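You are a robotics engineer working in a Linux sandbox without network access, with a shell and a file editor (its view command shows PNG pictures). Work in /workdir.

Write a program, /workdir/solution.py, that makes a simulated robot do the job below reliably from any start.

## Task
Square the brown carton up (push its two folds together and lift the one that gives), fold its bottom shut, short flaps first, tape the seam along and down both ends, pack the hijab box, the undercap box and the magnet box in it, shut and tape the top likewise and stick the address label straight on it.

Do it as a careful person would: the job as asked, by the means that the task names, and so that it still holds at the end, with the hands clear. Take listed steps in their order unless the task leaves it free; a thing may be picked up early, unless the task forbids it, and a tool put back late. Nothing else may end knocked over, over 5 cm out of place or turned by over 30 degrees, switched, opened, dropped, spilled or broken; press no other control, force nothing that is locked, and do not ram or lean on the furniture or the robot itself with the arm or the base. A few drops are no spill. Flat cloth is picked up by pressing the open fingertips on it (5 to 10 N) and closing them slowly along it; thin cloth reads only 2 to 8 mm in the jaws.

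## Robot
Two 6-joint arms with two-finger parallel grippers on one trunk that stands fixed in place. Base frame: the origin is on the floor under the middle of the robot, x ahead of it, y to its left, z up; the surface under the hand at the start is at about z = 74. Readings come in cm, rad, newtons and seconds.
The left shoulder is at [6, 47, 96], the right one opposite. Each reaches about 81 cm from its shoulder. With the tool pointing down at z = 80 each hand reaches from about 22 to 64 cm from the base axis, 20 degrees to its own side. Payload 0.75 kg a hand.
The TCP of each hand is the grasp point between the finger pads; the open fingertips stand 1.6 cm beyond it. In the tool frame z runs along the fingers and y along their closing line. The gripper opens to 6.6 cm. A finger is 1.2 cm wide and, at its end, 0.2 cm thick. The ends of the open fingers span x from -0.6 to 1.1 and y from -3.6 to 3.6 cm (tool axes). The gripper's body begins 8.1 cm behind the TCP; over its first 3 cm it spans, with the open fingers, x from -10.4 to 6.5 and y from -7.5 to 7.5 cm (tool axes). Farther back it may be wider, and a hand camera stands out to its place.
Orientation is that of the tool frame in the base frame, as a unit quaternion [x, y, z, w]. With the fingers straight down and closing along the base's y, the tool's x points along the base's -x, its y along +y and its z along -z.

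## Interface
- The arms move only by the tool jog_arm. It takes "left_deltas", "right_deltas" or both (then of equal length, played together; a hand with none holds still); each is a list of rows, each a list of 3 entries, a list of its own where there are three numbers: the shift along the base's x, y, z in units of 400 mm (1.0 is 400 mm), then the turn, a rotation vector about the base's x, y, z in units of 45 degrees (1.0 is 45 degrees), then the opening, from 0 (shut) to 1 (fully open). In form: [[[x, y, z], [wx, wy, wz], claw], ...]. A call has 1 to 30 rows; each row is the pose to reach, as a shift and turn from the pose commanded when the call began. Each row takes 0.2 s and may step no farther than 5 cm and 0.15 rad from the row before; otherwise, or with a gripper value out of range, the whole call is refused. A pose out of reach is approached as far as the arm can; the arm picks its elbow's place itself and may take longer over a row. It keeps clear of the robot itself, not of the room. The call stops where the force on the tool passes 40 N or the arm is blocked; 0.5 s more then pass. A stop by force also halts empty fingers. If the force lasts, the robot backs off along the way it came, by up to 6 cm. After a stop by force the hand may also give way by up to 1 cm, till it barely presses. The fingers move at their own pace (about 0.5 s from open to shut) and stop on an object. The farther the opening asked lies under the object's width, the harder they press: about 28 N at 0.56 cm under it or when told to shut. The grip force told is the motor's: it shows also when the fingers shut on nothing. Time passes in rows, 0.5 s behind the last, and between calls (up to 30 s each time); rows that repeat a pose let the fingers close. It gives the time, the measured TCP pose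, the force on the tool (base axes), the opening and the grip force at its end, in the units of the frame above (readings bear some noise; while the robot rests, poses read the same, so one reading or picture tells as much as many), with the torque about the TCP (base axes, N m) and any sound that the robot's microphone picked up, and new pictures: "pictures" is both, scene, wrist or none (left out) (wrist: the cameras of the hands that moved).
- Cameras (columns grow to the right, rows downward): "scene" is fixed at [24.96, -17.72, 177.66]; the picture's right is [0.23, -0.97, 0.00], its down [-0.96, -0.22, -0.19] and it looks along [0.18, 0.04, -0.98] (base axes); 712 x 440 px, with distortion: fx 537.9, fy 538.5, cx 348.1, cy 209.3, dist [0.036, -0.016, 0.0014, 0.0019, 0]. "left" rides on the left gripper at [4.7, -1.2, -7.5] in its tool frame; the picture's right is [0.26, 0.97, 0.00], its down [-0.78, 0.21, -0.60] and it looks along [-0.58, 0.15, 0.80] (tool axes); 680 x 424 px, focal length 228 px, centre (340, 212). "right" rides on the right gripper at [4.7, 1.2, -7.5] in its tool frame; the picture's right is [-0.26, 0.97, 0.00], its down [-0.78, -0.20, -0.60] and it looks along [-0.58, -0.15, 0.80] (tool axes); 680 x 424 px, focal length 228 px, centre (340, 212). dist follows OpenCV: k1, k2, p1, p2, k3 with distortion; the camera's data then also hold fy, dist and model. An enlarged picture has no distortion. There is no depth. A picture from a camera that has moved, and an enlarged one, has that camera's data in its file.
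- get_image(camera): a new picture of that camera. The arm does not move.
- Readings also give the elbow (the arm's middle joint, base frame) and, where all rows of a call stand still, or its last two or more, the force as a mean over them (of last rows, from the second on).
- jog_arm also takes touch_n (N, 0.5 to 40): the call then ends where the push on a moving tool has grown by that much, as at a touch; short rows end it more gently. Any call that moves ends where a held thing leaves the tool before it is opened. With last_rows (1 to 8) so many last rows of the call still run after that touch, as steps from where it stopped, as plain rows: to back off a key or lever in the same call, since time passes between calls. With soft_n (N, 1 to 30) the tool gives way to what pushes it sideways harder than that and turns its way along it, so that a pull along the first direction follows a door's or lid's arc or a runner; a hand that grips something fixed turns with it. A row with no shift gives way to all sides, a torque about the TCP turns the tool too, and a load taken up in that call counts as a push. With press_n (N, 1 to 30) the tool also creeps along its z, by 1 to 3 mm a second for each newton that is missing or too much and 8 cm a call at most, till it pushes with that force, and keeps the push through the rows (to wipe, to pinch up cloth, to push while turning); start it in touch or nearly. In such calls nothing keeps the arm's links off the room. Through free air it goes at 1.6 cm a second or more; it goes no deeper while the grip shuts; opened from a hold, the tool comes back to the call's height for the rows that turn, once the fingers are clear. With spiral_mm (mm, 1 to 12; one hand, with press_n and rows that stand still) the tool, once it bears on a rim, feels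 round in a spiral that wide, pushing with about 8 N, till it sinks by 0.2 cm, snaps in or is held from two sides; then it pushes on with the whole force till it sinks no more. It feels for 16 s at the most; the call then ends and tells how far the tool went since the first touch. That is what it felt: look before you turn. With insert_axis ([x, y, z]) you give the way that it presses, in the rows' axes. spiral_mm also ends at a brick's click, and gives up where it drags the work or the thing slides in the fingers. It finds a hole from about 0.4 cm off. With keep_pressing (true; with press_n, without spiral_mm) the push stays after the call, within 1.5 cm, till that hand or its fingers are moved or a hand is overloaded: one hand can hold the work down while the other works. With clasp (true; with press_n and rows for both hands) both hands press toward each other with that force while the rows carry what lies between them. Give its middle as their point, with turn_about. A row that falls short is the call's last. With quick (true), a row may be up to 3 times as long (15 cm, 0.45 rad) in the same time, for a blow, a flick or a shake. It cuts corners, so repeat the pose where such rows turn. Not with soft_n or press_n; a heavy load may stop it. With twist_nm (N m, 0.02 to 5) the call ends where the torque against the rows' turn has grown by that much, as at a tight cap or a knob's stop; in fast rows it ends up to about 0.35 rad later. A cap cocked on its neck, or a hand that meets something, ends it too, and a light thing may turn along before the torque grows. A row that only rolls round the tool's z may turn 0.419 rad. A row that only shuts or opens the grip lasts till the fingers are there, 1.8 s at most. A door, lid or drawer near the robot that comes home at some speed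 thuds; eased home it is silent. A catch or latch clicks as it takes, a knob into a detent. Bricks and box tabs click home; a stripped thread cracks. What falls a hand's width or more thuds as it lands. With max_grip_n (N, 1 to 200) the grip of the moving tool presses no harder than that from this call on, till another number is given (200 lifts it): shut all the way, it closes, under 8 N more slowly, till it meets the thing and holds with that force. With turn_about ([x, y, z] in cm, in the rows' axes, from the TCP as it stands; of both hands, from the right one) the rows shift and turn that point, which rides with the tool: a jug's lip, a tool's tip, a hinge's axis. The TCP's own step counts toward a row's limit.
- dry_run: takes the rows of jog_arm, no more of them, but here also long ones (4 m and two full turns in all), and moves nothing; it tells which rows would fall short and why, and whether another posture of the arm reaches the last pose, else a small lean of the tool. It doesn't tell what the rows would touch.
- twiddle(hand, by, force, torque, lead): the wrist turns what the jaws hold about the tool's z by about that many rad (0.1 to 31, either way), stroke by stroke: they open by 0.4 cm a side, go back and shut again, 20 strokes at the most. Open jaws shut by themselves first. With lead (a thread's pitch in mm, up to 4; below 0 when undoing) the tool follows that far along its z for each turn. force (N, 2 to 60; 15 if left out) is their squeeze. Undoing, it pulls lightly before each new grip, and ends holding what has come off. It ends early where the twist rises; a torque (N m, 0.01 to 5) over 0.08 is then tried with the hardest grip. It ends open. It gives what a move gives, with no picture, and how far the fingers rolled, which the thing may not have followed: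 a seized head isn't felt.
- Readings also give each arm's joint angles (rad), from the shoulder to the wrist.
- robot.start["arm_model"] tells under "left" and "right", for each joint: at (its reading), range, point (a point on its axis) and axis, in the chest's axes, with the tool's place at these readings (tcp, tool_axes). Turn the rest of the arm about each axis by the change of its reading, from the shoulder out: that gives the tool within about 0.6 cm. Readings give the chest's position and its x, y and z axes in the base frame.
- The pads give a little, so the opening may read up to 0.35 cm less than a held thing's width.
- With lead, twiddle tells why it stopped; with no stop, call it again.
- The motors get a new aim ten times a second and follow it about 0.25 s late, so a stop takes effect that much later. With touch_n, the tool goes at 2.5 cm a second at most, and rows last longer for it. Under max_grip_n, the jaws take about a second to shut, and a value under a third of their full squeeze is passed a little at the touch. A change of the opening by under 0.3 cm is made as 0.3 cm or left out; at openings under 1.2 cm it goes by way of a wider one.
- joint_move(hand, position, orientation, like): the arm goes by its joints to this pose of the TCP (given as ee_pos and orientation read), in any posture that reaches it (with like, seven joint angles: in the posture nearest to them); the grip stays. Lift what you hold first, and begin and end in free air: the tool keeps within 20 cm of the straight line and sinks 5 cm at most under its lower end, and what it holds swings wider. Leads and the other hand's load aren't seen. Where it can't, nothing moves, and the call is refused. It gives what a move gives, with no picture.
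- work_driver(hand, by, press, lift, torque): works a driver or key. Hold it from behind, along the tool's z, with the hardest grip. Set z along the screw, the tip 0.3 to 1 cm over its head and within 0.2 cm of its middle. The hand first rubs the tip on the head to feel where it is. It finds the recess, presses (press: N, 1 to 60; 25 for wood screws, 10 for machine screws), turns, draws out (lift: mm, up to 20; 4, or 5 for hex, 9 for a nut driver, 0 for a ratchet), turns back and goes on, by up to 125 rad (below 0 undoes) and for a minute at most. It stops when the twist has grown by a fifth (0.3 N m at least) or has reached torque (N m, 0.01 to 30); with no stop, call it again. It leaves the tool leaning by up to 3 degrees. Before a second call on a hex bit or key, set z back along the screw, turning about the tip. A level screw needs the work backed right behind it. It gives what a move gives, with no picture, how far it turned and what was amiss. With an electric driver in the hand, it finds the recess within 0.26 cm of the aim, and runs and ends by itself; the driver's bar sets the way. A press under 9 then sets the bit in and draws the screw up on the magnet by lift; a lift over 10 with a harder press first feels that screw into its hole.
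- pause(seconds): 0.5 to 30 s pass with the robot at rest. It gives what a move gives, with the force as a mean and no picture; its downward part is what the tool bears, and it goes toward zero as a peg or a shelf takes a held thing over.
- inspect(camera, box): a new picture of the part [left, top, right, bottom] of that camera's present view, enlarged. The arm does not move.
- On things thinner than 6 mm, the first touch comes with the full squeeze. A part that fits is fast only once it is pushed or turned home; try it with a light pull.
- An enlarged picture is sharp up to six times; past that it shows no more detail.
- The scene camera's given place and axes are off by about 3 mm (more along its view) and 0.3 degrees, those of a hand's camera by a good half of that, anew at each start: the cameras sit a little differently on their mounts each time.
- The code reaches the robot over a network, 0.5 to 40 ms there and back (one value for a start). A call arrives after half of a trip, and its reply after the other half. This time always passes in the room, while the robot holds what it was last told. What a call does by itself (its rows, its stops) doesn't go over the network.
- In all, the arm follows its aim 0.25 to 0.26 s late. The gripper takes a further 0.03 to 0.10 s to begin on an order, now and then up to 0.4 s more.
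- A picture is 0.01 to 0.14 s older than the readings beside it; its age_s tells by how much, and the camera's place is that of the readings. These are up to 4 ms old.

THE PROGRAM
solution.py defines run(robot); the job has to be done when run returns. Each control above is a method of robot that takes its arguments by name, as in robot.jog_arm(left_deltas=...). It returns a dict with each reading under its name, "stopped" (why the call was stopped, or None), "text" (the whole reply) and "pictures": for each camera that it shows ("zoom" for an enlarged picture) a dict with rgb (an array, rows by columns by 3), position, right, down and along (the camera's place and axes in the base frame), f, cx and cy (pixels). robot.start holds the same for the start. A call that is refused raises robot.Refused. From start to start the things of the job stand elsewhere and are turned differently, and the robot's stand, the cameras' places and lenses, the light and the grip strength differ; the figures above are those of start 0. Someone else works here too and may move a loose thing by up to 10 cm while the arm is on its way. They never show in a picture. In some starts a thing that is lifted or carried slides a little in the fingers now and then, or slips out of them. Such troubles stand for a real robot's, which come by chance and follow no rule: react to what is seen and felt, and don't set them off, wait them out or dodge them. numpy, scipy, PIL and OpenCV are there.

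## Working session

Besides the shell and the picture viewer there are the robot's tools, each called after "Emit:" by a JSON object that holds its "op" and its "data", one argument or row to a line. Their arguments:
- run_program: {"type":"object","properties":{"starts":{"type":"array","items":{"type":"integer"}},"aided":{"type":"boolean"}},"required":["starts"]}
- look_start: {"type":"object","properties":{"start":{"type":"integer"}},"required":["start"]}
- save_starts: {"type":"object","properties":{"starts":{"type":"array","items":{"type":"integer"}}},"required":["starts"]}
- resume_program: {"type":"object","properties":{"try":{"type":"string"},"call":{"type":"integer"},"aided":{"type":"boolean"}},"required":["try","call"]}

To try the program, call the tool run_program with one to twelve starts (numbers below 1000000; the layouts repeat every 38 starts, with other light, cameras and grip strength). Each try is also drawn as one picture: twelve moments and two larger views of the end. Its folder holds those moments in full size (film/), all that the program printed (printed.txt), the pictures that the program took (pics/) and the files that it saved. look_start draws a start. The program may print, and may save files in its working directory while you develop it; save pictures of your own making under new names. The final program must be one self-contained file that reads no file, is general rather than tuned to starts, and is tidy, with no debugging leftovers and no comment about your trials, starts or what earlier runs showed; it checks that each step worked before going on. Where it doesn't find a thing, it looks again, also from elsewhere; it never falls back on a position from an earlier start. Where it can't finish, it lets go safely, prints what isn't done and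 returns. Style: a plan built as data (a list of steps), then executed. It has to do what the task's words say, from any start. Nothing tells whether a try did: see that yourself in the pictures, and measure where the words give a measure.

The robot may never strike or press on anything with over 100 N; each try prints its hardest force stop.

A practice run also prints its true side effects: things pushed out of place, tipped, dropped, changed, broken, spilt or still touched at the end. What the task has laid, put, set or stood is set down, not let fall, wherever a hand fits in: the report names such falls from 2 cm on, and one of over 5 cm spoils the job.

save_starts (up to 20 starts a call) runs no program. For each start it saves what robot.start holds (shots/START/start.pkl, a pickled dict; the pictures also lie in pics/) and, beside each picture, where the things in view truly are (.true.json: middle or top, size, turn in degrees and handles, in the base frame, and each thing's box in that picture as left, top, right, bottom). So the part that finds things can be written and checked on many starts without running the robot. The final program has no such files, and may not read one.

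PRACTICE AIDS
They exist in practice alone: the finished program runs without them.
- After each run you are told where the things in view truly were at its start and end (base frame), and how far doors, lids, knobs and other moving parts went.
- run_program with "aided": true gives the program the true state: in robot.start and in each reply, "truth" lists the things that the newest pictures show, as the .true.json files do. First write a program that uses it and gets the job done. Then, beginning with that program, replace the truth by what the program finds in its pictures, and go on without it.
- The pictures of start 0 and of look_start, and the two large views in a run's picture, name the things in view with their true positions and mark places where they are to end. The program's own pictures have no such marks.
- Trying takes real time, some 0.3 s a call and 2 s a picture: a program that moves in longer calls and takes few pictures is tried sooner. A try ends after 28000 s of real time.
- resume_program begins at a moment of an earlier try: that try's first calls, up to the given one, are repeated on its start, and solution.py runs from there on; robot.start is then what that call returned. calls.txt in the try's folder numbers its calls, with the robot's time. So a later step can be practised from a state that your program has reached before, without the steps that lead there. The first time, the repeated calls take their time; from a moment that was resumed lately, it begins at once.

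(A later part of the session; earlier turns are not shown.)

```bash
cd /workdir; cat src/75_boxes.py; ./lg 159_start5 | tail -70
```

```text
# --------------------------------------------------------------------------------------------
# Moving and packing the boxes
# --------------------------------------------------------------------------------------------

BOX_WEIGHT, BOX_GRIP = 1.0, 20
FLOOR = 0.35


# A box in the left hand: the TCP's pose in its axes, where it stood, and how its top looked then.
Load = namedtuple('Load', 'box hold origin lettering')


def holds_box(job, box):
    return abs(job.left.opening - box.size[1] + 0.1) < 0.45


def look_closely(job, box, place, doubt):
    """The box's place as the left hand's camera sees it, if it is still about there.

    That camera tells the place along the box, whose ends it sees at a slant, only within a doubt.
    """
    seen = fit_box(job.wrist_view(job.left), box, place, doubt, 18)
    if not seen:
        return None
    along, across, _ = place.local(seen[0].at())
    if abs(along) > doubt or not seen[0].near(place.shifted(along), 1.8, 15):
        return None
    return place.shifted(np.clip(along, -0.4, 0.4), across)._replace(yaw=seen[0].yaw)


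def hover_over(job, box, grasp, place):
    """Brings the open left hand over a box. Gives the box's place as the hand sees it."""
    body, arm, pose = job.body, job.left, on_box(box, grasp, place)
    for doubt in (1.8, 4):
        body.reach(arm, moved(pose, 7 * Z), pose)
        body.shift(arm, -2.5 * Z)
        body.settle(arm)
        seen = look_closely(job, box, place, doubt)
        if seen:
            return seen
        body.shift(arm, 5 * Z)
        find_box(job, box)
        if not job.boxes[box].near(place, 0.8, 6):
            break
    raise Trouble(f'the {box.name} is no longer where it was')


def lettering(view, pose, box, hold):
    """The print on top of a held box as the hand's camera shows it if the box sits like that."""
    length, width, height = box.size
    points = seen_on(grid((-length / 2, length / 2), (0.6 - width / 2, width / 2 - 0.6), height, 0.15), hold, pose)
    light = view.sample(view.light, points)
    pattern = ((ndimage.gaussian_filter(light, 1.2) - ndimage.gaussian_filter(light, 4))
               * ndimage.minimum_filter(view.inside(view.project(points)), 9))
    return pattern / (norm(pattern) + 1e-6)


def take_box(job, box, grasp, place):
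    body, arm, place = job.body, job.left, hover_over(job, box, grasp, place)
    pose = on_box(box, grasp, place)
    body.go(arm, moved(pose, 3 * Z), speed=1)
    body.settle(arm)
    body.go(arm, pose, speed=1)
    if arm.lag()[2] < -0.9:
        body.shift(arm, 7 * Z)
        raise Trouble(f'the fingers do not get round the {box.name}')
    body.go(arm, Pose(grip=0), hold=7, max_grip_n=BOX_GRIP)
    hold = Pose(place.local(arm.pose.p) * (1, 0, 1), on_box(box, grasp).R)
    corners = np.vstack(cuboid(box.size)[1:])
    arm.carry(-hold.p @ hold.R, BOX_WEIGHT, (box.size[2] / 2 * Z - hold.p) @ hold.R, (corners - hold.p) @ hold.R)
    del job.room.blocks[box.name]
    job.held = Load(box, hold, place, lettering(job.wrist_view(arm), arm.pose, box, hold))
    body.shift(arm, 7 * Z, speed=1.2, may_stop=True)
    if not holds_box(job, box):
        raise Trouble(f'the {box.name} does not come up')


def hold_now(job):
    """The TCP's pose in the axes of the held box, which may have slid between the fingers."""
    (box, hold, _, before), arm = job.held, job.left
    if not holds_box(job, box):
        raise Trouble(f'the {box.name} has slipped out of the fingers')
    view = job.wrist_view(arm)

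    def merit(other):
        change = norm(other.p - hold.p) + 6 * norm(rotvec(other.R @ hold.R.T))
        return float((lettering(view, arm.pose, box, other) * before).sum()) - 0.03 * change

    seen, match = best_hold(hold, merit, np.arange(-2.4, 2.5, 0.4), (0, 0.3, 0.6, 0.9), range(-28, 29, 4))
    log('   hold_now', box.name, rnd(seen.p - hold.p), rnd(np.degrees(rotvec(seen.R @ hold.R.T))[1]), round(match, 2))
    return seen if match > 0.4 else hold


def holding_at(hold, base, axes):
    """The pose that gives the held box these axes, with the middle of its base at a point."""
    return Pose(base + axes @ hold.p, axes @ hold.R)


def let_go(job):
    job.left.empty()
    job.held = None
    job.body.go(job.left, job.left.pose, Pose(grip=1), hold=4)


def set_box_down(job, goal):
    body, arm, box = job.body, job.left, job.held.box
    pose = holding_at(job.held.hold, goal.at(), goal.axes)
    body.reach(arm, moved(pose, 7 * Z), pose)
    pose = holding_at(hold_now(job), goal.at(), goal.axes)
    body.go(arm, moved(pose, 5 * Z))
    body.settle(arm)
    body.go(arm, moved(pose, -0.5 * Z), speed=1)
    let_go(job)
    note_box(job, box, goal)
    body.shift(arm, 8 * Z, speed=2)


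def nudge_box(job, arm, pose, nudge):
    body, end, way = job.body, moved(pose, nudge.shift), unit(nudge.shift)
    job.stand_clear(arms=[other for other in body.arms if other is not arm])
    body.reach(arm, moved(pose, 8 * Z), pose, end)
    body.go(arm, moved(pose, 4 * Z))
    body.settle(arm)
    body.go(arm, pose, speed=1)
    if arm.lag()[2] > -0.9:
        body.go(arm, Pose(push=-nudge.press * Z), end._replace(push=-nudge.press * Z + 2 * way), speed=0.8)
    body.go(arm, Pose(push=ZERO), Pose(arm.goal.p + 8 * Z - way), speed=2)


def choose_parking(job, boxes):
    """Chooses the places for the work on the carton. Gives the moves of boxes that they call for."""
    standing = [job.standing] if job.rim else standing_places(job)
    flipping = [job.flipping] if job.rim == UPRIGHT else flipping_places(job)
    for margin, job.flipping, job.standing in itertools.product((1, 0), flipping, standing):
        moves = parking_plan(job, {box: Spots(job, box, margin) for box in boxes}, {})
        if moves is not None:
            return moves
    raise Trouble('there is no room for the boxes beside the carton')


def boxes_stayed(job):
    """Looks for the boxes, and tells whether they are where they were left, out of the way."""
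    noted, needed = dict(job.boxes), needed_points(job)
    find_boxes(job)
    return all(job.boxes[box].near(place, 2, 20) and block_distance(job.room.blocks[box.name], needed).min() > 0.2
               for box, place in noted.items())


def make_room(job):
    """Brings the boxes out of the way of the work on the carton, and within reach to be packed."""
    find_boxes(job)
    for _ in range(7):
        stuck = [box for box, place in job.boxes.items()
                 if not any(possible_grasps(job, box, place, MOVABLE[1:]))]
        nudging = next(filter(None, (nudging_plan(job, box) for box in stuck)), None)
        moves = [] if nudging else choose_parking(job, [box for box in job.boxes if box not in stuck])
        if nudging:
            nudge_box(job, *nudging)
        for box, grasp, start, goal in moves:
            take_box(job, box, grasp, start)
            set_box_down(job, goal)
        if (not (moves or nudging) or boxes_stayed(job)) and not stuck:
            return
    raise Trouble('a box is out of reach')


def keep_room(job):
    if not boxes_stayed(job):
        make_room(job)


def packing_path(job, box, hold, level):
    """The held box's way down into the middle of the carton, where it lies across it.

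    The hand leans as far as it must to reach, so that the box lands on its near lower edge.
    """
    place, half = job.carton, box.size[1] / 2

    def pose(way, up):
        for angle in range(0, 41):
            axes = turn(-place.n, angle) @ way.axes
            edge = place.at(-half + 0.22 * min(max(angle - 17, 0), up * 3), 0, level + up)
            leaning = holding_at(hold, edge + half * turn(-place.n, angle) @ place.u, axes)
            if slack('left', leaning) > 3.6:
                break
        return leaning

    paths = [[pose(way, up) for up in np.linspace(20 - level, 0, 9)]
             for way in place._replace(yaw=place.yaw - 90).both_ways()]
    paths.sort(key=lambda path: abs(path[-1].R[:, 2] @ place.u))
    return max(paths, key=lambda path: min(-0.02, best_posture('left', path)[1]))


def pack(job, box):
    """Lays a box across the middle of the carton, on the boxes that are in it."""
    body, arm, grasp = job.body, job.left, packing_grasp(box)
    level = FLOOR + sum(other.size[2] for other in BOXES if other not in job.boxes)
    shift_carton(job, job.standing, 2.5, 7)
    for _ in range(2):
        find_box(job, box)
        ways = [way for way in job.boxes[box].both_ways()
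                if can_reach(job, on_box(box, grasp, way), [box.name], 0.1)]
        if ways:
            break
        make_room(job)
    else:
        raise Trouble(f'the hand cannot take the {box.name} to pack it')
    take_box(job, box, grasp, ways[0])
    body.reach(arm, *packing_path(job, box, job.held.hold, level))
    confirm_carton(job)
    hold = hold_now(job)
    if not same_hold(hold, job.held.hold, 1.8, 15):
        raise Trouble(f'the {box.name} has slid in the fingers')
    path = packing_path(job, box, hold, level)
    body.go(arm, *path[:3], speed=1.5)
    body.settle(arm, times=2)
    body.go(arm, *path[3:], moved(path[-1], -0.4 * Z), speed=0.8)
    let_go(job)
    body.go(arm, *path[-2::-1], speed=1.5)
    across = job.carton._replace(yaw=job.carton.yaw + 90)
    seen, _ = job.find(f'{box.name} in the carton', lambda view: fit_box(view, box, across, 3, 15, level),
                       across.at(up=level), 12)
    log('   packed', rnd(job.carton.local(seen.at())), round(seen.yaw - across.yaw))
    del job.boxes[box]
   go 378 [0 0 1.2] 3 5.5 at [1.6 -0.6 1] lead [-2.5 0.6 0] pt [-4.9 -0.5 -4.6] F [4.8 0.2 1.8] pry -4  
XX call 378 Trouble(the tape gun does not bear on the carton) press:2153 < run_tape:2207 < tape_seam:2267
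   gun hold True [0.3 0 0.3] 0.5 2.17
   gun_sits_well True TRUE droop 0 centre [0.5 0 2.9] handle [-8.9 -1.4 2.9]
   grip 10.9 2.2
   grip 0 5.89
   stand None TRUE [37.4 -13.5 -91] {rbf: 89 rw: 89 fbf: 43 bbf: 29 bw: 91 lbf: 93 ftf: 1} (86.6 90)
   stand ([37.5 -13.6 -90.8] (50 85 24 85 0)) TRUE [37.4 -13.5 -91] {rbf: 89 rw: 89 fbf: 43 bbf: 29 bw: 91 lbf: 93 ftf: 1} (86.6 90)
   confirm [0.1 0.3 0] 0 0.52 0.52
   squeeze 5 missing -1.2 F [1.2 4.4 -1.2] [-1.4 -8.5 -0.4] lag [0.3 0.4] give 0.2 0.18
   squeeze 3.6 missing 0.4 F [1.5 2.6 -1.4] [-1.3 -7 -0.4] lag [0.3 0.4] give 0.2 0.18
   stand ([37.9 -14.7 -49] (42 90 30 85 0)) TRUE [37.6 -14.8 -48] {fbf: 43 rbf: 88 rw: 90 bbf: 29 lbf: 93 ftf: 1 lw: 90 bw: 90} (86.6 90)
   grip 9.6 2.2
   grip 32.8 2.17
   gun hold True [0.4 0 0.3] 1.8 2.17
   gun_sits_well True TRUE droop 1 centre [0.3 0.3 3.1] handle [-9.1 -1.2 3.1]
   confirm [0.1 0.2 0] 0 0.34 0.34
   gun hold True [-0.1 0 0.7] 7.1 2.17
   gun_sits_well True TRUE droop 2 centre [0.3 -0.5 2.6] handle [-9.1 -1.6 2.3]
   go 436 [15.5 0 1] -32 0 at [15.1 0.3 1.2] lead [0 0 0] pt [1.1 0 -1.1] F [-0.3 0.8 1] pry 0  
   go 437 [15.5 0 1] -32 0 at [15.4 -0.1 1] lead [0.3 -0.3 -0.1] pt [1.1 0 -1.1] F [0 1.3 0.8] pry 0  
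   sight score 0.88 [-0.7 1.6 0] -6.3
   sight was [15.4 -0.1 1] now [15.4 1.5 1] TRUE ([15.4 -1.1 2] -37 7)
   go 439 [14.7 0 -5] -32 0 at [15 0.2 -4.9] lead [0.4 -0.2 -0.1] pt [0.1 -0 0.1] F [0.1 1.2 0.9] pry 0  
   go 440 [12.5 0 -5] -32 3.5 at [11.6 0.1 -4.3] lead [0 -0.4 -0.2] pt [0.1 -0 0.1] F [3.2 -0.6 2.9] pry 0  
   go 441 [12.5 0 -5] -32 4 at [12 0.1 -4.1] lead [0 -0.4 0] pt [-0.2 -0.5 -0.1] F [4.6 -0.5 3.5] pry 0  
   go 442 [12.5 0 -3.2] -32 3.2 at [12.7 -0.1 -2.7] lead [0 -0.5 0] pt [-0.4 -1.3 -0.3] F [4.5 0.3 2.9] pry 1  
   go 443 [12.5 0 -1.4] -32 3.5 at [12.1 0.1 -0.3] lead [0 -0.5 0] pt [-0.3 -1.1 -0.2] F [4.6 0.2 3.3] pry 1  
   go 444 [12.8 0.3 2.6] -28 0 at [12.1 0.4 3] lead [0 0 0] pt [-0.5 -1.1 -0.4] F [0.1 0.5 1.6] pry 0  
   go 445 [8.3 0.6 2.6] 0 0 at [8.9 -0 2.4] lead [0 0 0] pt [-0.5 -1.1 -0.4] F [0.2 -0.1 1.1] pry 0  
   go 446 [8.3 0.6 2.6] 0 0 at [8.5 0.6 2.4] lead [-0.5 0.5 0.2] pt [-0.5 -1.1 -0.4] F [0.4 1.8 -0.6] pry 0  
   go 447 [8.3 0.6 1.2] 3 6.5 at [8.1 -0.5 -0.1] lead [-0.6 0.5 0] pt [-0.5 -1.1 -0.4] F [-0.1 0.5 3.4] pry 0  
   go 448 [8.3 0.6 1.2] 3 7.1 at [8.1 -0.6 0.3] lead [-0.5 0.5 0] pt [-0.9 -1.2 -0.8] F [-0.3 -0.9 3.7] pry 0  
   go 449 [8.3 0.6 1.2] 3 7.8 at [8.1 -0.7 -0] lead [-0.4 0.5 0] pt [-1.3 -1.2 -1.2] F [-0.5 -0.6 3.2] pry 0  
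   go 450 [8.3 0.6 1.2] 3 7.8 at [7.8 -0.3 0.2] lead [-0.3 0.5 0] pt [-1.8 -1 -1.6] F [-0.5 -0 4.3] pry -1  
   go 451 [8.3 0.6 1.2] 3 7.9 at [7.8 -0 0.6] lead [-0 0.5 0] pt [-2.2 -1 -2] F [-1.2 0 4.5] pry -1  
   go 452 [5.5 0.3 1.2] 3 8 at [7.8 -0.4 1.1] lead [0 0.5 0] pt [-2.7 -1.3 -2.4] F [1.3 -1.1 7.2] pry 0  
   go 453 [5.5 0.3 1.2] 3 8 at [6.7 -0.5 0.9] lead [-1.4 0.5 0] pt [-2.7 -1.3 -2.4] F [2.1 0.5 5] pry 0  
   go 454 [5.5 0.3 1.2] 3 9.1 at [6.2 -0.6 1.1] lead [-2.1 0.5 0] pt [-3 -1.1 -2.7] F [2.7 -0.1 4.8] pry -1  
   go 455 [5.5 0.3 1.2] 3 11 at [6.3 -0.6 1.1] lead [-2.5 0.5 0] pt [-3.1 -1.4 -2.7] F [2.5 -0.2 6] pry 0  
   go 456 [5.5 0.3 1.2] 3 11.2 at [6.2 -0.5 1.1] lead [-2.5 0.5 0] pt [-3.2 -1.4 -2.8] F [2.8 0 6.5] pry 0  
   go 457 [2.8 0.1 1.2] 3 11.2 at [3.1 -0.9 0.8] lead [-2.5 0.5 0] pt [-3.4 -0.2 -3.1] F [4.1 0.6 2.9] pry -5  
   go 458 [2.8 0.1 1.2] 3 11.2 at [2.9 -0.4 1.2] lead [-2.5 0.5 0] pt [-3.8 -0.3 -3.5] F [2.2 -2 10.3] pry -5  
   !! call 459 stopped in row 7 (left hand): F40 
XX call 459 Trouble(the arm stopped (stopped in row 7 (left hand): F40)) move:436 < go:441 < run_tape:2203 < tape_seam:2267
   !! call 462 stopped in row 15 (left hand): the held thing left the tool 
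   gun hold True [0.4 0 0.3] 2.7 2.17
   gun_sits_well True TRUE droop 1 centre [0.3 0.2 3] handle [-9.1 -1.3 2.9]
   grip 10.8 2.2
   grip 0.1 5.89
   stand None TRUE None {fbf: 27 lbf: 94 lw: 87 bbf: 33 rbf: 89 bw: 93 rw: 87 btf: 1} None
   stand None TRUE None {fbf: 27 lbf: 94 lw: 87 bbf: 33 rbf: 89 bw: 93 rw: 87 btf: 1} None
   stand None TRUE [21.4 33.5 -28] {fbf: 27 lbf: 94 bbf: 33 rbf: 89 bw: 93 rw: 87 btf: 1} (97.5 78)
   stand None TRUE [21.4 33.5 -28] {fbf: 27 lbf: 94 bbf: 33 rbf: 89 bw: 93 rw: 87 btf: 1} (97.5 78)
   stand None TRUE [21.4 33.5 -28] {fbf: 28 lbf: 94 bbf: 33 rbf: 89 bw: 93 rw: 87 btf: 1} (97.5 78)
   stand None TRUE [21.4 33.5 -28] {fbf: 28 lbf: 94 bbf: 33 rbf: 89 bw: 93 rw: 87 btf: 1} (97.5 78)
   stand None TRUE [21.4 33.5 -28] {fbf: 28 lbf: 94 bbf: 33 rbf: 89 bw: 93 ftf: -1 rw: 87 btf: 1} (97.4 78)
   stand None TRUE [21.4 33.5 -28] {fbf: 28 lbf: 94 bbf: 33 rbf: 89 bw: 93 ftf: -1 rw: 87 btf: 1} (97.4 78)
   stand None TRUE [21.4 33.5 -28] {fbf: 28 lbf: 94 bbf: 33 rbf: 89 bw: 93 rw: 87 btf: 1} (97.4 78)
   stand ([51.3 -12.8 -87.3] (36 90 -78 90 0)) TRUE [21.4 33.5 -28] {fbf: 28 lbf: 94 bbf: 33 rbf: 89 bw: 93 rw: 87 btf: 1} (97.4 78)
   confirm [-3.8 10.7 0] -6 0.29 0.17
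XX call 491 Trouble(the carton is no longer where it was) confirm_carton:1413 < move_carton:1677 < shift_carton:1778 < tape_seam:2265
   stand None TRUE [21.5 32.8 -170] {lw: 87 lbf: 92 bw: 93 bbf: 32 btf: 1 fbf: 39 rbf: 88 rw: 87} (82.2 61)
   stand None TRUE [21.5 32.8 -170] {lw: 87 lbf: 92 bw: 93 bbf: 32 btf: 1 fbf: 39 rbf: 88 rw: 87} (82.2 61)
   stand None TRUE [21.5 32.8 -170] {lw: 87 lbf: 92 bw: 93 bbf: 32 btf: 1 fbf: 39 rbf: 88 rw: 87} (82.2 61)
   stand None TRUE [21.5 32.8 -170] {lw: 87 lbf: 92 bw: 93 bbf: 32 btf: 1 fbf: 39 rbf: 88 rw: 87} (82.2 61)
   stand None TRUE [21.5 32.8 -170] {lw: 87 lbf: 92 bw: 93 bbf: 32 btf: 1 fbf: 39 rbf: 88 rw: 87} (82.2 61)
   stand ([53.9 11.4 -99.5] (0 90 6 78 0)) TRUE [21.5 32.8 -170] {lw: 87 lbf: 92 bw: 93 bbf: 32 btf: 1 fbf: 39 rbf: 88 rw: 87} (82.2 61)
XX call 501 Trouble(the left arm cannot reach that) travel:524 < move_carton:1676 < shift_carton:1778 < tape_seam:2265
END [tape the bottom] 991.7
```

```bash
cd /workdir; ./lg 159_start5 | head -95 | tail -75
```

```text
   flat [43.1 -9.8 -103.5] TRUE None
   flat [43.1 -9.9 -103.9] TRUE None
   flat [40.5 -8.5 -92.5] TRUE None
   flat [40.5 -8.5 -92.4] TRUE None
   lying ([42 -5.9 -90.3] 50) TRUE [41.9 -6.1 -90] {lw: 48 bw: 132} (74.2 0)
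   lying ([42.2 -8.9 -88.6] 90) TRUE None {rbf: 0 rw: 92 bw: 88} None
>> 3 stand the carton bottom up call 202 t=358
   lying ([42.3 -8.9 -88.8] 90) TRUE None {rbf: 0 rw: 92 bw: 88} None
   confirm [-0 0.5 0] 1 0.61 0.61
   squeeze 5 missing 0 F [0.6 5.2 -0.1] [1 -4.8 -1.8] lag [0.2 0.3] give 0.2 0.21
   stand ([36.7 -6 -45.2] (0 0 0 0 16)) TRUE [35.7 -5.1 -47] {fbf: 1 rw: 78 lbf: 1 ftf: 1} (86.6 90)
>> 4 fold the short bottom flaps call 219 t=401
   stand ([36.9 -6 -45.8] (0 0 0 0 16)) TRUE [35.7 -5.1 -47] {fbf: 1 rw: 78 lbf: 1 ftf: 1} (86.6 90)
   confirm [-0.4 0.1 0] 1 0.5 0.5
   squeeze 5 missing -1.1 F [-3.1 2.8 -1.9] [4.3 -4.5 -1.1] lag [0 0.4] give 0.09 0.44
   squeeze 3.8 missing -0 F [-4.5 6.3 -0.6] [3.1 -3.8 -0.9] lag [0 0.4] give 0.09 0.44
   stand ([37.4 -5.8 -53.1] (0 0 0 0 0)) TRUE [37.2 -6.1 -53] {fbf: 1 rw: 90 lbf: 1 ftf: 1 lw: 90} (86.6 90)
   confirm [-0 0.1 0] -1 0.45 0.46
   !! call 242 stopped in row 3 (right hand): the held thing left the tool 
   stand ([37.6 -6.2 -55.3] (0 90 0 85 0)) TRUE [37.2 -6.1 -53] {fbf: 1 rbf: 99 rw: 87 ftf: 1 lw: 87} (86.6 90)
>> 5 fold the long bottom flaps call 252 t=514
   stand ([37.6 -6.2 -55.3] (0 90 0 85 0)) TRUE [37.2 -6.1 -53] {fbf: 1 rbf: 99 rw: 87 ftf: 1 lw: 87} (86.6 90)
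   confirm [0.1 0.1 0] 1 0.59 0.59
   stand ([43.8 -3.2 -44.2] (6 90 48 84 0)) TRUE [43.1 -3.1 -42] {fbf: 4 lw: 87 rbf: 90 lbf: 93 rw: 87} (86.6 90)
XX call 272 Trouble(the long flaps do not fold down) fold_long_flaps:1903
   stand ([43.8 -3.1 -44] (6 90 48 84 0)) TRUE [43.1 -3.1 -42] {fbf: 4 lw: 87 rbf: 90 lbf: 93 rw: 87} (86.6 90)
   confirm [-0.1 0.1 0] 0 0.54 0.53
   squeeze 4 missing 1.2 F [0.3 1.9 -0.3] [2.6 -2.6 0.1] lag [-0.4 -0] give 0.22 0.45
   squeeze 5.3 missing -0.4 F [-0.1 3.2 0.1] [2.5 -4.3 1] lag [-0.5 -0.1] give 0.22 0.45
   stand ([38 -5.9 -53] (0 90 48 84 0)) TRUE [37.2 -6 -51] {fbf: 4 rbf: 90 rw: 87 bbf: 47 lw: 87 lbf: 93} (86.6 90)
   confirm [0.1 0 0] 0 0.57 0.56
   stand ([33.2 -8.2 -65.2] (42 85 36 90 0)) TRUE [32.9 -8.1 -63] {rbf: 88 rw: 87 fbf: 40 bbf: 37 lbf: 93 ftf: 2 bw: 93 lw: 87} (86.6 90)
>> 6 tape the bottom call 304 t=615
   stand ([33.2 -8.2 -65.4] (42 85 36 90 0)) TRUE [32.9 -8.1 -63] {rbf: 88 rw: 87 fbf: 40 bbf: 37 lbf: 93 ftf: 2 bw: 93 lw: 87} (86.6 90)
   confirm [0.5 0.5 0] 2 0.6 0.58
   squeeze 5 missing -1.8 F [-0.4 0.6 -0.6] [2.4 -6.6 -1.1] lag [0.1 0.5] give 0.06 0.3
   squeeze 3 missing 0 F [-0.7 1.7 -0.4] [1.5 -4.9 -1.1] lag [0.1 0.5] give 0.06 0.3
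   stand ([37.5 -15.2 -44.4] (42 90 36 90 0)) TRUE [36.9 -15.2 -43] {fbf: 40 rbf: 88 rw: 87 bbf: 38 lbf: 93 ftf: 1 lw: 87 bw: 93} (86.6 90)
   grip 9.4 2.32
   grip 32.5 2.17
   gun hold True [0.4 0 0.3] 2.1 2.17
   gun_sits_well True TRUE droop 0 centre [0.4 0.2 3.1] handle [-9 -1.1 3]
   confirm [0.3 0.3 0] -1 0.38 0.36
   gun hold True [0.2 0 0.5] 5.1 2.17
   gun_sits_well True TRUE droop 2 centre [0.3 -0.4 2.5] handle [-9.2 -1.6 2.2]
   go 345 [15.5 0 1] -32 0 at [15.2 0.2 0.8] lead [0 0 0] pt [0.6 0 -1] F [0.1 1.3 0.9] pry 0  
   sight score 0.86 [-1 1.2 0] -4.1
   sight was [15.2 0.2 0.8] now [15.2 1.5 0.8] TRUE ([14 1.3 1.3] -36 5)
   go 347 [14.7 0 -5] -32 0 at [14.7 0 -5.2] lead [0.2 -0.2 0.2] pt [-0.2 -0 -0] F [0.3 2.1 0.1] pry 0  
   go 348 [12.5 0 -5] -32 3.5 at [12.1 0.2 -4] lead [0 -0.2 0.3] pt [-0.2 -0 -0] F [4 -0.7 3.5] pry 0  
   go 349 [12.5 0 -3.2] -32 3.4 at [12.2 0 -2.6] lead [0 -0.3 0] pt [-0.4 -0.4 -0.2] F [4.1 0 2.8] pry 0  
   go 350 [12.5 0 -1.4] -32 3.3 at [12.6 0.1 -1.1] lead [0 -0.4 0] pt [-0.5 -1 -0.3] F [4.3 0.6 2.6] pry 1  
   go 351 [12.8 0.3 2.6] -28 0 at [11.9 0.4 2.9] lead [0 0 0] pt [-0.5 -0.3 -0.4] F [0.2 1.2 1.2] pry -1  
   go 352 [8.3 0.6 2.6] 0 0 at [9.1 0 2.3] lead [0 0 0] pt [-0.5 -0.6 -0.3] F [0.2 -0.5 2.5] pry 0  
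   go 353 [8.3 0.6 2.6] 0 0 at [8.2 0.5 2.7] lead [-0.6 0.5 0.2] pt [-0.5 -0.6 -0.3] F [0 0.5 -0.1] pry 0  
   go 354 [8.3 0.6 1.2] 3 6.5 at [8.4 -0.4 0.4] lead [-0.5 0.6 0] pt [-0.5 -0.6 -0.3] F [-0.1 1 1.5] pry 0  
   go 355 [8.3 0.6 1.2] 3 6.5 at [8.7 -0.3 0.5] lead [-0.6 0.6 0] pt [-0.9 -0.7 -0.7] F [0.3 0.5 4.1] pry 0  
   go 356 [8.3 0.6 1.2] 3 7.1 at [8.4 -0.5 0.4] lead [-0.8 0.6 0] pt [-1.3 -0.7 -1.1] F [0.1 -0.3 4.3] pry 0  
   go 357 [8.3 0.6 1.2] 3 7.6 at [8.2 -0.3 -0] lead [-0.9 0.6 0] pt [-1.8 -0.8 -1.6] F [-0 -0.3 5.3] pry 0  
   go 358 [8.3 0.6 1.2] 3 7.4 at [8.2 0.1 0.3] lead [-0.8 0.6 0] pt [-2.2 -0.8 -2] F [0.1 0.7 5.3] pry 0  
   go 359 [5.5 0.3 1.2] 3 7.1 at [7.4 -0.5 0.8] lead [-0.7 0.6 0] pt [-2.6 -0.9 -2.4] F [1.8 -1.3 7.1] pry 0  
   go 360 [5.5 0.3 1.2] 3 5.6 at [7.3 -0.4 1.2] lead [-1.9 0.6 0] pt [-2.9 -0.9 -2.7] F [2.8 -2.3 8.2] pry 0  
   go 361 [5.5 0.3 1.2] 3 5.2 at [7 -0.3 1.2] lead [-2.5 0.6 0] pt [-2.9 -0.9 -2.7] F [3.3 -1.2 6.5] pry 0  
   go 362 [5.5 0.3 1.2] 3 6.2 at [7 -0.3 1.2] lead [-2.5 0.6 0] pt [-2.9 -0.9 -2.7] F [3.3 -0.7 6.8] pry 0  
   go 363 [5.5 0.3 1.2] 3 6.9 at [6.9 -0.4 1.2] lead [-2.5 0.6 0] pt [-2.9 -0.9 -2.7] F [3.3 -0.2 7.4] pry 0  
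   go 364 [2.8 0.1 1.2] 3 7.1 at [5.4 -0.6 1.3] lead [-2.5 0.6 0] pt [-2.9 -0.7 -2.7] F [5.2 1.9 1.2] pry -1  
   go 365 [2.8 0.1 1.2] 3 7.1 at [4.8 -0.2 1.6] lead [-2.5 0.6 0] pt [-3.4 -0.5 -3.2] F [4.5 0.1 6.8] pry -2  
   go 366 [2.8 0.1 1.2] 3 9.7 at [4.6 -0.5 1.2] lead [-2.5 0.6 0] pt [-3.1 -0.4 -2.9] F [3.5 -0.8 7.8] pry -2  
   go 367 [2.8 0.1 1.2] 3 9.3 at [4.6 -0.5 1.2] lead [-2.5 0.6 0] pt [-3.1 -0.4 -2.9] F [3.5 -0.9 7.5] pry -2  
   go 368 [2.8 0.1 1.2] 3 9.3 at [4.6 -0.5 1.2] lead [-2.5 0.6 0] pt [-3.1 -0.4 -2.9] F [3.5 -0.8 7.5] pry -2  
   !! call 369 stopped in row 9 (left hand): the held thing left the tool 
   go 374 [0 0 1.2] 3 9.2 at [2.8 -0.8 0.9] lead [-2.5 0.6 0] pt [-3.1 -0.7 -2.9] F [4.8 4.1 -2.2] pry -1  
   go 375 [0 0 1.2] 3 9.2 at [1.5 -0.8 0.7] lead [-2.5 0.6 0] pt [-3.6 -0.2 -3.4] F [4.7 2 1.4] pry -4  
   go 376 [0 0 1.2] 3 9.2 at [1.2 -0.8 0.5] lead [-2.5 0.6 0] pt [-4.1 0 -3.8] F [3.9 0.4 6.5] pry -5  
   go 377 [0 0 1.2] 3 7 at [1.6 -0.7 0.6] lead [-2.5 0.6 0] pt [-4.4 -0.4 -4.2] F [4 0.4 4.8] pry -4  
```

```bash
cd /workdir; cat src/60_tape.py
```

```text
# --------------------------------------------------------------------------------------------
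# Taping
# --------------------------------------------------------------------------------------------

# The right hand's pose in the gun's axes as it takes the handle. Friction alone does not keep the
# heavy head up, so the gun is let tip between the fingers until its handle rests against the hand.
GUN_GRASP = Pose(vec(-3.4, -1.8, 2.3), lean(X, 7, 180))
GUN_HOLD = Pose(vec(-3.95, -1.8, 1.75), lean(X, 49, 180))
GUN_TOE = vec(16, 0, 0)
LOOSE_GRIP, FULL_GRIP = 10, 200
GUN_WEIGHT = 4.5
GUN_EXTENT = np.array([(along, across, up) for up in (0, 2 * GUN_MIDDLE) for along, across in
                       ((-15.5, -1.8), (-9, -1.8), (0, 5), (8, 5.5), (16, 0), (16, -6.5), (8, -6.5))])
ROLLER_RADIUS = 1.2
TAPE_WIDTH, TAIL = 4.8, 5.0

# The degrees by which the handle has twisted for each cm that it has forced the fingers apart.
PRYING = 35


def taping_place(job):
    return Place(max(37.0, job.room.edge + 7), -15.5, -47)


def tipping_path(place, slid=ZERO):
    """The right hand's way from the lying gun's handle up, with the gun's head left on the table.

    The gun is turned a little about the handle if the wrist needs that.
    """
    def path(twist):
        handle, axes = place.world(GUN_GRASP.p + slid), turn(Z, twist) @ place.axes
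        spoke = GUN_GRASP.p + slid - GUN_TOE
        return [Pose(handle + axes @ (turn(Y, angle) @ spoke - spoke),
                     axes @ turn(Y, -min(13, angle / 2)) @ GUN_GRASP.R) for angle in range(0, 43, 7)]

    return max(map(path, (0, 3.5, -3.5, 7, -7)), key=lambda poses: min(0.0, best_posture('right', poses)[1]))


def holds_gun(job):
    return 1.5 < job.right.opening < 4.0


def note_gun_hold(job, hold):
    job.gun_hold = hold
    roller, centre, extent = ((points - hold.p) @ hold.R for points in
                              (GUN_ROLLER, vec(2, 0, GUN_MIDDLE), GUN_EXTENT))
    job.right.carry(roller, GUN_WEIGHT, centre, extent)


def seen_gun_hold(view, pose):
    """The TCP's pose in the gun's axes for which handle and hub cover most red and least else, or None."""
    handle = np.vstack([slab((-10, -1.8), (-2.85, -0.75), GUN_MIDDLE + up) for up in (-1.3, 1.3)])
    red = ndimage.grey_closing(view.likeness(DEEP_RED)[::2, ::2], size=(9, 9)) - 0.5

    def merit(hold):
        mask = np.zeros(red.shape, np.uint8)
        for corners in (handle, lying_gun()[1]):
            pixels = np.clip(8 * view.project(seen_on(corners, hold, pose)), -1e5, 1e5)
            cv2.fillConvexPoly(mask, cv2.convexHull(pixels.astype(np.int32)), 1, shift=4)
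        return float(red[mask > 0].sum()) / red.size

    hold, score = best_hold(GUN_HOLD, merit, range(-4, 3), (-1, 0, 1), np.arange(-15, 46, 7.5))
    return hold if score > 0.008 else None


def gun_sits_well(job, slide=1.3, swing=9):
    """Looks how the gun sits between the fingers. Tells whether it can be worked with like that."""
    hold = seen_gun_hold(job.wrist_view(job.right), job.right.pose) or job.gun_hold
    log('   gun hold', hold is not job.gun_hold, rnd(hold.p - GUN_HOLD.p), rnd(np.degrees(rotvec(hold.R @ GUN_HOLD.R.T))[1]), job.right.opening)
    note_gun_hold(job, hold)
    return holds_gun(job) and same_hold(hold, GUN_HOLD, slide, swing)


def take_gun(job):
    body, arm = job.body, job.right
    for _ in range(5):
        find_gun(job)
        path = tipping_path(job.gun)
        body.reach(arm, moved(path[0], 14 * Z)._replace(grip=0.9), *path)
        body.shift(arm, -7 * Z)
        body.settle(arm)
        seen = fit_gun(job.wrist_view(arm), job.gun, 2, 6)
        if seen and seen.near(job.gun, 1.5, 5, 360):
            body.go(arm, path[0], speed=1.5)
            body.settle(arm)
            body.go(arm, Pose(grip=0), hold=14, max_grip_n=LOOSE_GRIP)
            note_gun_hold(job, GUN_HOLD)
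            job.gun_home = job.gun_home or job.gun
            body.go(arm, *path, speed=1, hold=3, may_stop=True)
            body.go(arm, Pose(), hold=3, max_grip_n=FULL_GRIP)
            if gun_sits_well(job):
                body.shift(arm, 9 * Z - 6 * X, speed=2)
                return
            if not holds_gun(job):
                leave_gun(job)
            elif job.gun.near(job.gun_home, 3, 15, 360):
                lay_gun_down(job, job.gun)
            else:
                body.shift(arm, 5 * Z, speed=1.5)
                put_gun_back(job)
        else:
            body.shift(arm, 10 * Z)
    raise Trouble('the tape gun does not come up')


def lay_gun_down(job, place):
    """Sets the gun's head on the table, lets it swing flat between the fingers and lets go."""
    body, arm = job.body, job.right
    path = tipping_path(place, job.gun_hold.p - GUN_HOLD.p)[::-1]
    body.go(arm, *path[:3], speed=1, may_stop=True)
    body.go(arm, *path[3:], speed=1, may_stop=True, max_grip_n=LOOSE_GRIP)
    job.gun = place
    leave_gun(job)


def leave_gun(job):
    body, arm = job.body, job.right
    arm.empty()
    job.gun_hold = None
    body.go(arm, arm.pose, Pose(grip=0.9), hold=2, max_grip_n=FULL_GRIP)
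    body.go(arm, moved(arm.goal, -8 * arm.goal.R[:, 2]), moved(arm.goal, 20 * Z))


def put_gun_back(job):
    """Lays the gun down where it was taken from."""
    body, arm, path = job.body, job.right, tipping_path(job.gun_home)[::-1]
    body.reach(arm, moved(path[0], 9 * Z - 6 * X), *path)
    gun_sits_well(job)
    body.go(arm, moved(path[0], 2 * Z), speed=2)
    body.settle(arm)
    lay_gun_down(job, job.gun_home)


def tidy_gun_away(job):
    """Sees to it that the gun lies where it was taken from."""
    for _ in range(3):
        find_gun(job)
        if job.gun.near(job.gun_home, 3, 15, 360):
            job.gun_home = None
            return
        take_gun(job)
        put_gun_back(job)
    raise Trouble('the tape gun is not back in its place')


class Roller:
    """The gun's roller, feeling its way over the carton.

    Points are in the carton's axes, from the middle of its top.
    """

    def __init__(self, job):
        self.job, self.arm, self.place, self.top = job, job.right, job.carton, job.rim + 0.2
        self.handle, self.twist, self.sense, self.cuts = self.arm.opening, 0.0, 1, 0
        self.take_face(X, 4.5)

    def take_face(self, normal, force):
        """Sets the face to roll on next, and the force to do that with."""
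        self.normal, self.wanted, self.push, self.lead = normal, force, force - 1, ZERO

    def pose(self, tilt, point, push=ZERO):
        """The pose that puts the roller at a point, with the gun upright and its top tilted ahead."""
        place = self.place
        axes = turn(place.u, 2) @ turn(place.n, -tilt) @ np.column_stack([-Z, place.u, -place.n])
        return self.arm.at(place.world(point + self.top * Z), axes @ self.job.gun_hold.R, 0,
                           place.axes @ push)

    def force(self):
        return self.arm.force(free=self.place.n) @ self.place.axes

    def note_twist(self):
        """Follows the handle as the load twists it between the fingers. The first wall twists it ahead."""
        pried = PRYING * max(0.0, self.arm.opening - self.handle)
        if self.normal[0] < 1 and pried < 1.2:
            self.sense = -1
        self.arm.point = turn(self.job.gun_hold.R[2], self.sense * pried - self.twist) @ self.arm.point
        self.twist = self.sense * pried

    def at(self):
        return self.place.local(self.arm.place()) - self.top * Z

    def learn(self, error):
        """Notes that the roller is farther than it was taken to be by that much."""
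        self.arm.point = self.arm.point + self.place.axes @ error @ self.arm.pose.R

    def go(self, tilt, point, push=ZERO):
        self.job.body.go(self.arm, self.pose(tilt, point + self.lead, push), speed=1.2, spin=0.06)
        self.cuts += self.job.body.heard.count('snap')
        if not holds_gun(self.job):
            raise Trouble('the tape gun has slipped out of the fingers')
        self.note_twist()
        return point - self.at()

    def hover(self, tilt, point):
        """Comes to a point in the air, against the pull of the tape."""
        for _ in range(4):
            off = self.go(tilt, point)
            self.lead = np.clip(self.lead + 0.8 * off, -2.5, 2.5)
            if norm(off) < 0.5:
                return

    def sight(self):
        """Learns how far aside the roller is from the tape that runs to it, as the scene camera shows it."""
        along, across, up = self.at()
        guess = self.place.shifted(along, across)
        band = plate(vec(-ROLLER_RADIUS, -TAPE_WIDTH / 2, self.top + up),
                     vec(-ROLLER_RADIUS, TAPE_WIDTH / 2, self.top + up), vec(4.7, 0, 3))
        rims = [band[[0, 1]], band[[1, 2]], band[[3, 0]]]
        seen, score = Edges(self.job.zoom(guess.at(2, 0, self.top), 9)).fit(rims, guess, 3, 3)
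        log('   sight score', round(score, 2), rnd(guess.local(seen.at())), round(seen.yaw - guess.yaw, 1))
        if score > 0.4:
            self.learn(guess.local(seen.at()) * Y)

    def press(self, tilt, point):
        """Rolls to a point on the face, and presses on it as hard as the fingers allow.

        The roller is steered toward the near side only: the other way, the gun would fold between the fingers.
        """
        normal, ahead, cuts = self.normal, np.cross(self.normal, Y), self.cuts
        self.lead = self.lead - (self.lead @ normal) * normal
        for _ in range(5):
            off, force = self.go(tilt, point, -self.push * normal), self.force() @ normal
            deep, give = off @ normal, self.arm.give(self.place.axes @ normal)
            self.lead = np.clip(self.lead + 0.6 * (off - deep * normal), -2.5, (2.5, self.lead[1], 2.5))
            self.lead -= min(0.0, self.lead @ ahead) * ahead
            bears = force > 0.45 * self.wanted or self.twist * normal[0] > 1
            if self.cuts > cuts:
                return
            if not bears:
                self.learn(0.6 * normal)
                continue
            missing = min(self.wanted - force, (6 - abs(self.twist)) / 2)
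            self.learn(np.clip(deep, -0.6, 0.6) * normal)
            self.push = float(np.clip(self.push + missing - np.clip(deep, -0.6, 0.6) / give,
                                      0.7 * self.wanted, 1.5 * self.wanted))
            if missing < 0.25 * self.wanted and norm(off) < 1.2:
                return
        if not bears:
            raise Trouble('the tape gun does not bear on the carton')
        if norm(off) > 2.5:
            raise Trouble('the tape gun is caught on the carton')


def easiest(hand, options):
    """The first of these paths that an arm follows easily, or else the easiest."""
    return max(options, key=lambda path: min(0.05, best_posture(hand, path)[1]))


def holding_paths(place, top):
    """The left hand's ways onto both long flaps near their end, and from there onto the far one."""
    def path(first, second):
        both, far = place.at(-6.5, 0, top), place.at(-3, 5.9, top)
        ahead, aside = lean(place.u, first), lean(heading(place.yaw - 55), second)
        return [tip_at(both + 12 * Z - 3 * place.u, ahead, 1), tip_at(both, ahead, 1),
                tip_at(both + 5 * Z - 3 * place.u, ahead, 0),
                tip_at(far + 5 * Z - 6 * place.u + 2 * place.n, aside, 0), tip_at(far, aside, 0)]

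    return easiest('left', [path(*tilts) for tilts in ((45, 50), (30, 35), (30, 25), (20, 20))])


def press_down(job, arm, pose, force):
    job.body.go(arm, moved(pose, 1.5 * Z)._replace(push=-4 * Z), speed=1.5)
    job.body.go(arm, pose._replace(push=-force * Z), speed=1)


def run_tape(job):
    """Holds the long flaps shut and draws one strip up one end, along the seam and down the other."""
    body, left, right, roller = job.body, job.left, job.right, Roller(job)
    holding, out = holding_paths(job.carton, roller.top), END + ROLLER_RADIUS
    body.reach(left, *holding)
    confirm_carton(job)
    body.go(left, moved(holding[1], 7.5 * Z))
    body.settle(left)
    press_down(job, left, holding[1], 10)
    body.reach(right, *(roller.pose(tilt, vec(along, 0, up)) for tilt, along, up in (
        (-32, out + 3, 5), (-32, out, -TAIL), (3, 8, 1.2), (3, -9, 1.2), (56, -out, 1.2), (32, -out, -TAIL))))
    if not gun_sits_well(job, 2.2, 14):
        raise Trouble('the tape gun has slid in the fingers')
    roller.hover(-32, vec(out + 3, 0, 1))
    roller.sight()
    roller.hover(-32, vec(out + 2.2, 0, -TAIL))
    for up in (-TAIL, -3.2, -1.4):
        roller.press(-32, vec(out, 0, up))
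    roller.take_face(Z, 7.5)
    roller.go(-28, vec(out + 0.3, 0.3, 2.6))
    roller.hover(0, vec(END - 3, 0.6, 2.6))
    for along, across in ((END - 3, 0.6), (5.5, 0.3), (2.8, 0.1)):
        roller.press(3, vec(along, across, ROLLER_RADIUS))
    body.go(left, moved(holding[1], Z)._replace(push=ZERO), *holding[2:4], moved(holding[4], 3 * Z))
    body.settle(left)
    press_down(job, left, holding[4], 10)
    for along in np.linspace(0, 2.2 - END, 4):
        roller.press(3, vec(along, along / 30, ROLLER_RADIUS))
    roller.take_face(-X, 4.8)
    roller.go(10, vec(1.2 - END, 0, 2.8))
    roller.go(50, vec(-out - 0.8, 0, 2))
    roller.hover(56, vec(-out - 0.9, 0, -2.1))
    cuts = roller.cuts
    for tilt, up in ((56, -2.1), (54, -3.3), (46, -4.2), (39, -4.8), (33, -5.4), (28, -6)):
        roller.press(tilt, vec(-out, 0, up))
        if roller.cuts > cuts:
            break
    roller.go(tilt, vec(-out - 2.5, 0, up))
    body.shift(right, 14 * Z, speed=2)
    body.go(left, moved(holding[4], Z)._replace(push=ZERO), moved(holding[3], 4 * Z))
    job.stand_clear(arms=[left])
    job.flaps = SHUT


def taped_share(view, place, line, beside):
    """The share of a line along which tape is seen, as far as beside to either side of it."""
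    def colours(across):
        points = place.world(line + across * Y)
        return np.stack([view.sample(view.log[..., channel], points) for channel in range(3)], axis=1)

    def covered(side):
        middle, bare = colours(side * beside), colours(side * 5.5)
        return (np.linalg.norm(middle - bare, axis=1) > 0.08) & (middle[:, 0] > bare[:, 0] - 0.3)

    log('   tape', [''.join('.#'[int(c)] for c in covered(side)) for side in (1, -1)])
    return min(covered(side).mean() for side in (1, -1))


def tape_down_ends(job):
    """Looks at both end walls with the hands' cameras. Tells whether tape runs down them."""
    place = job.carton

    def looking(side):
        ways = [heading(bearing(side * place.u) + swing) for swing in (0, 20, -20, 40, -40)]
        return easiest('left' if side > 0 else 'right', [
            [tip_at(place.at(-side * END, 0, job.rim + 5) - 7 * way, lean(way, 30), 1)] for way in ways])[0]

    job.body.travel([each_side(job, looking)])
    job.body.settle(job.left, job.right)
    return all(taped_share(job.wrist_view(arm), place,
                           np.linspace((along, 0, job.rim - 1.2), (along, 0, job.rim - 4), 10), 0) > 0.65
               for arm, along in ((job.left, -END), (job.right, END)))


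def is_taped(job):
    find_carton(job)
    seam = np.linspace((1 - END, 0, job.rim + 0.2), (END - 1, 0, job.rim + 0.2), 22)
    view = job.zoom(job.carton.at(up=job.rim), 15)
    return taped_share(view, job.carton, seam, 0.8) > 0.9 and tape_down_ends(job)


def tape_seam(job):
    if job.flaps == SHUT and is_taped(job):
        return
    job.flaps = AJAR
    shift_carton(job, taping_place(job), 1.5, 3)
    take_gun(job)
    run_tape(job)
    put_gun_back(job)
    if not is_taped(job):
        raise Trouble('the tape does not cover the seam and both ends')
```

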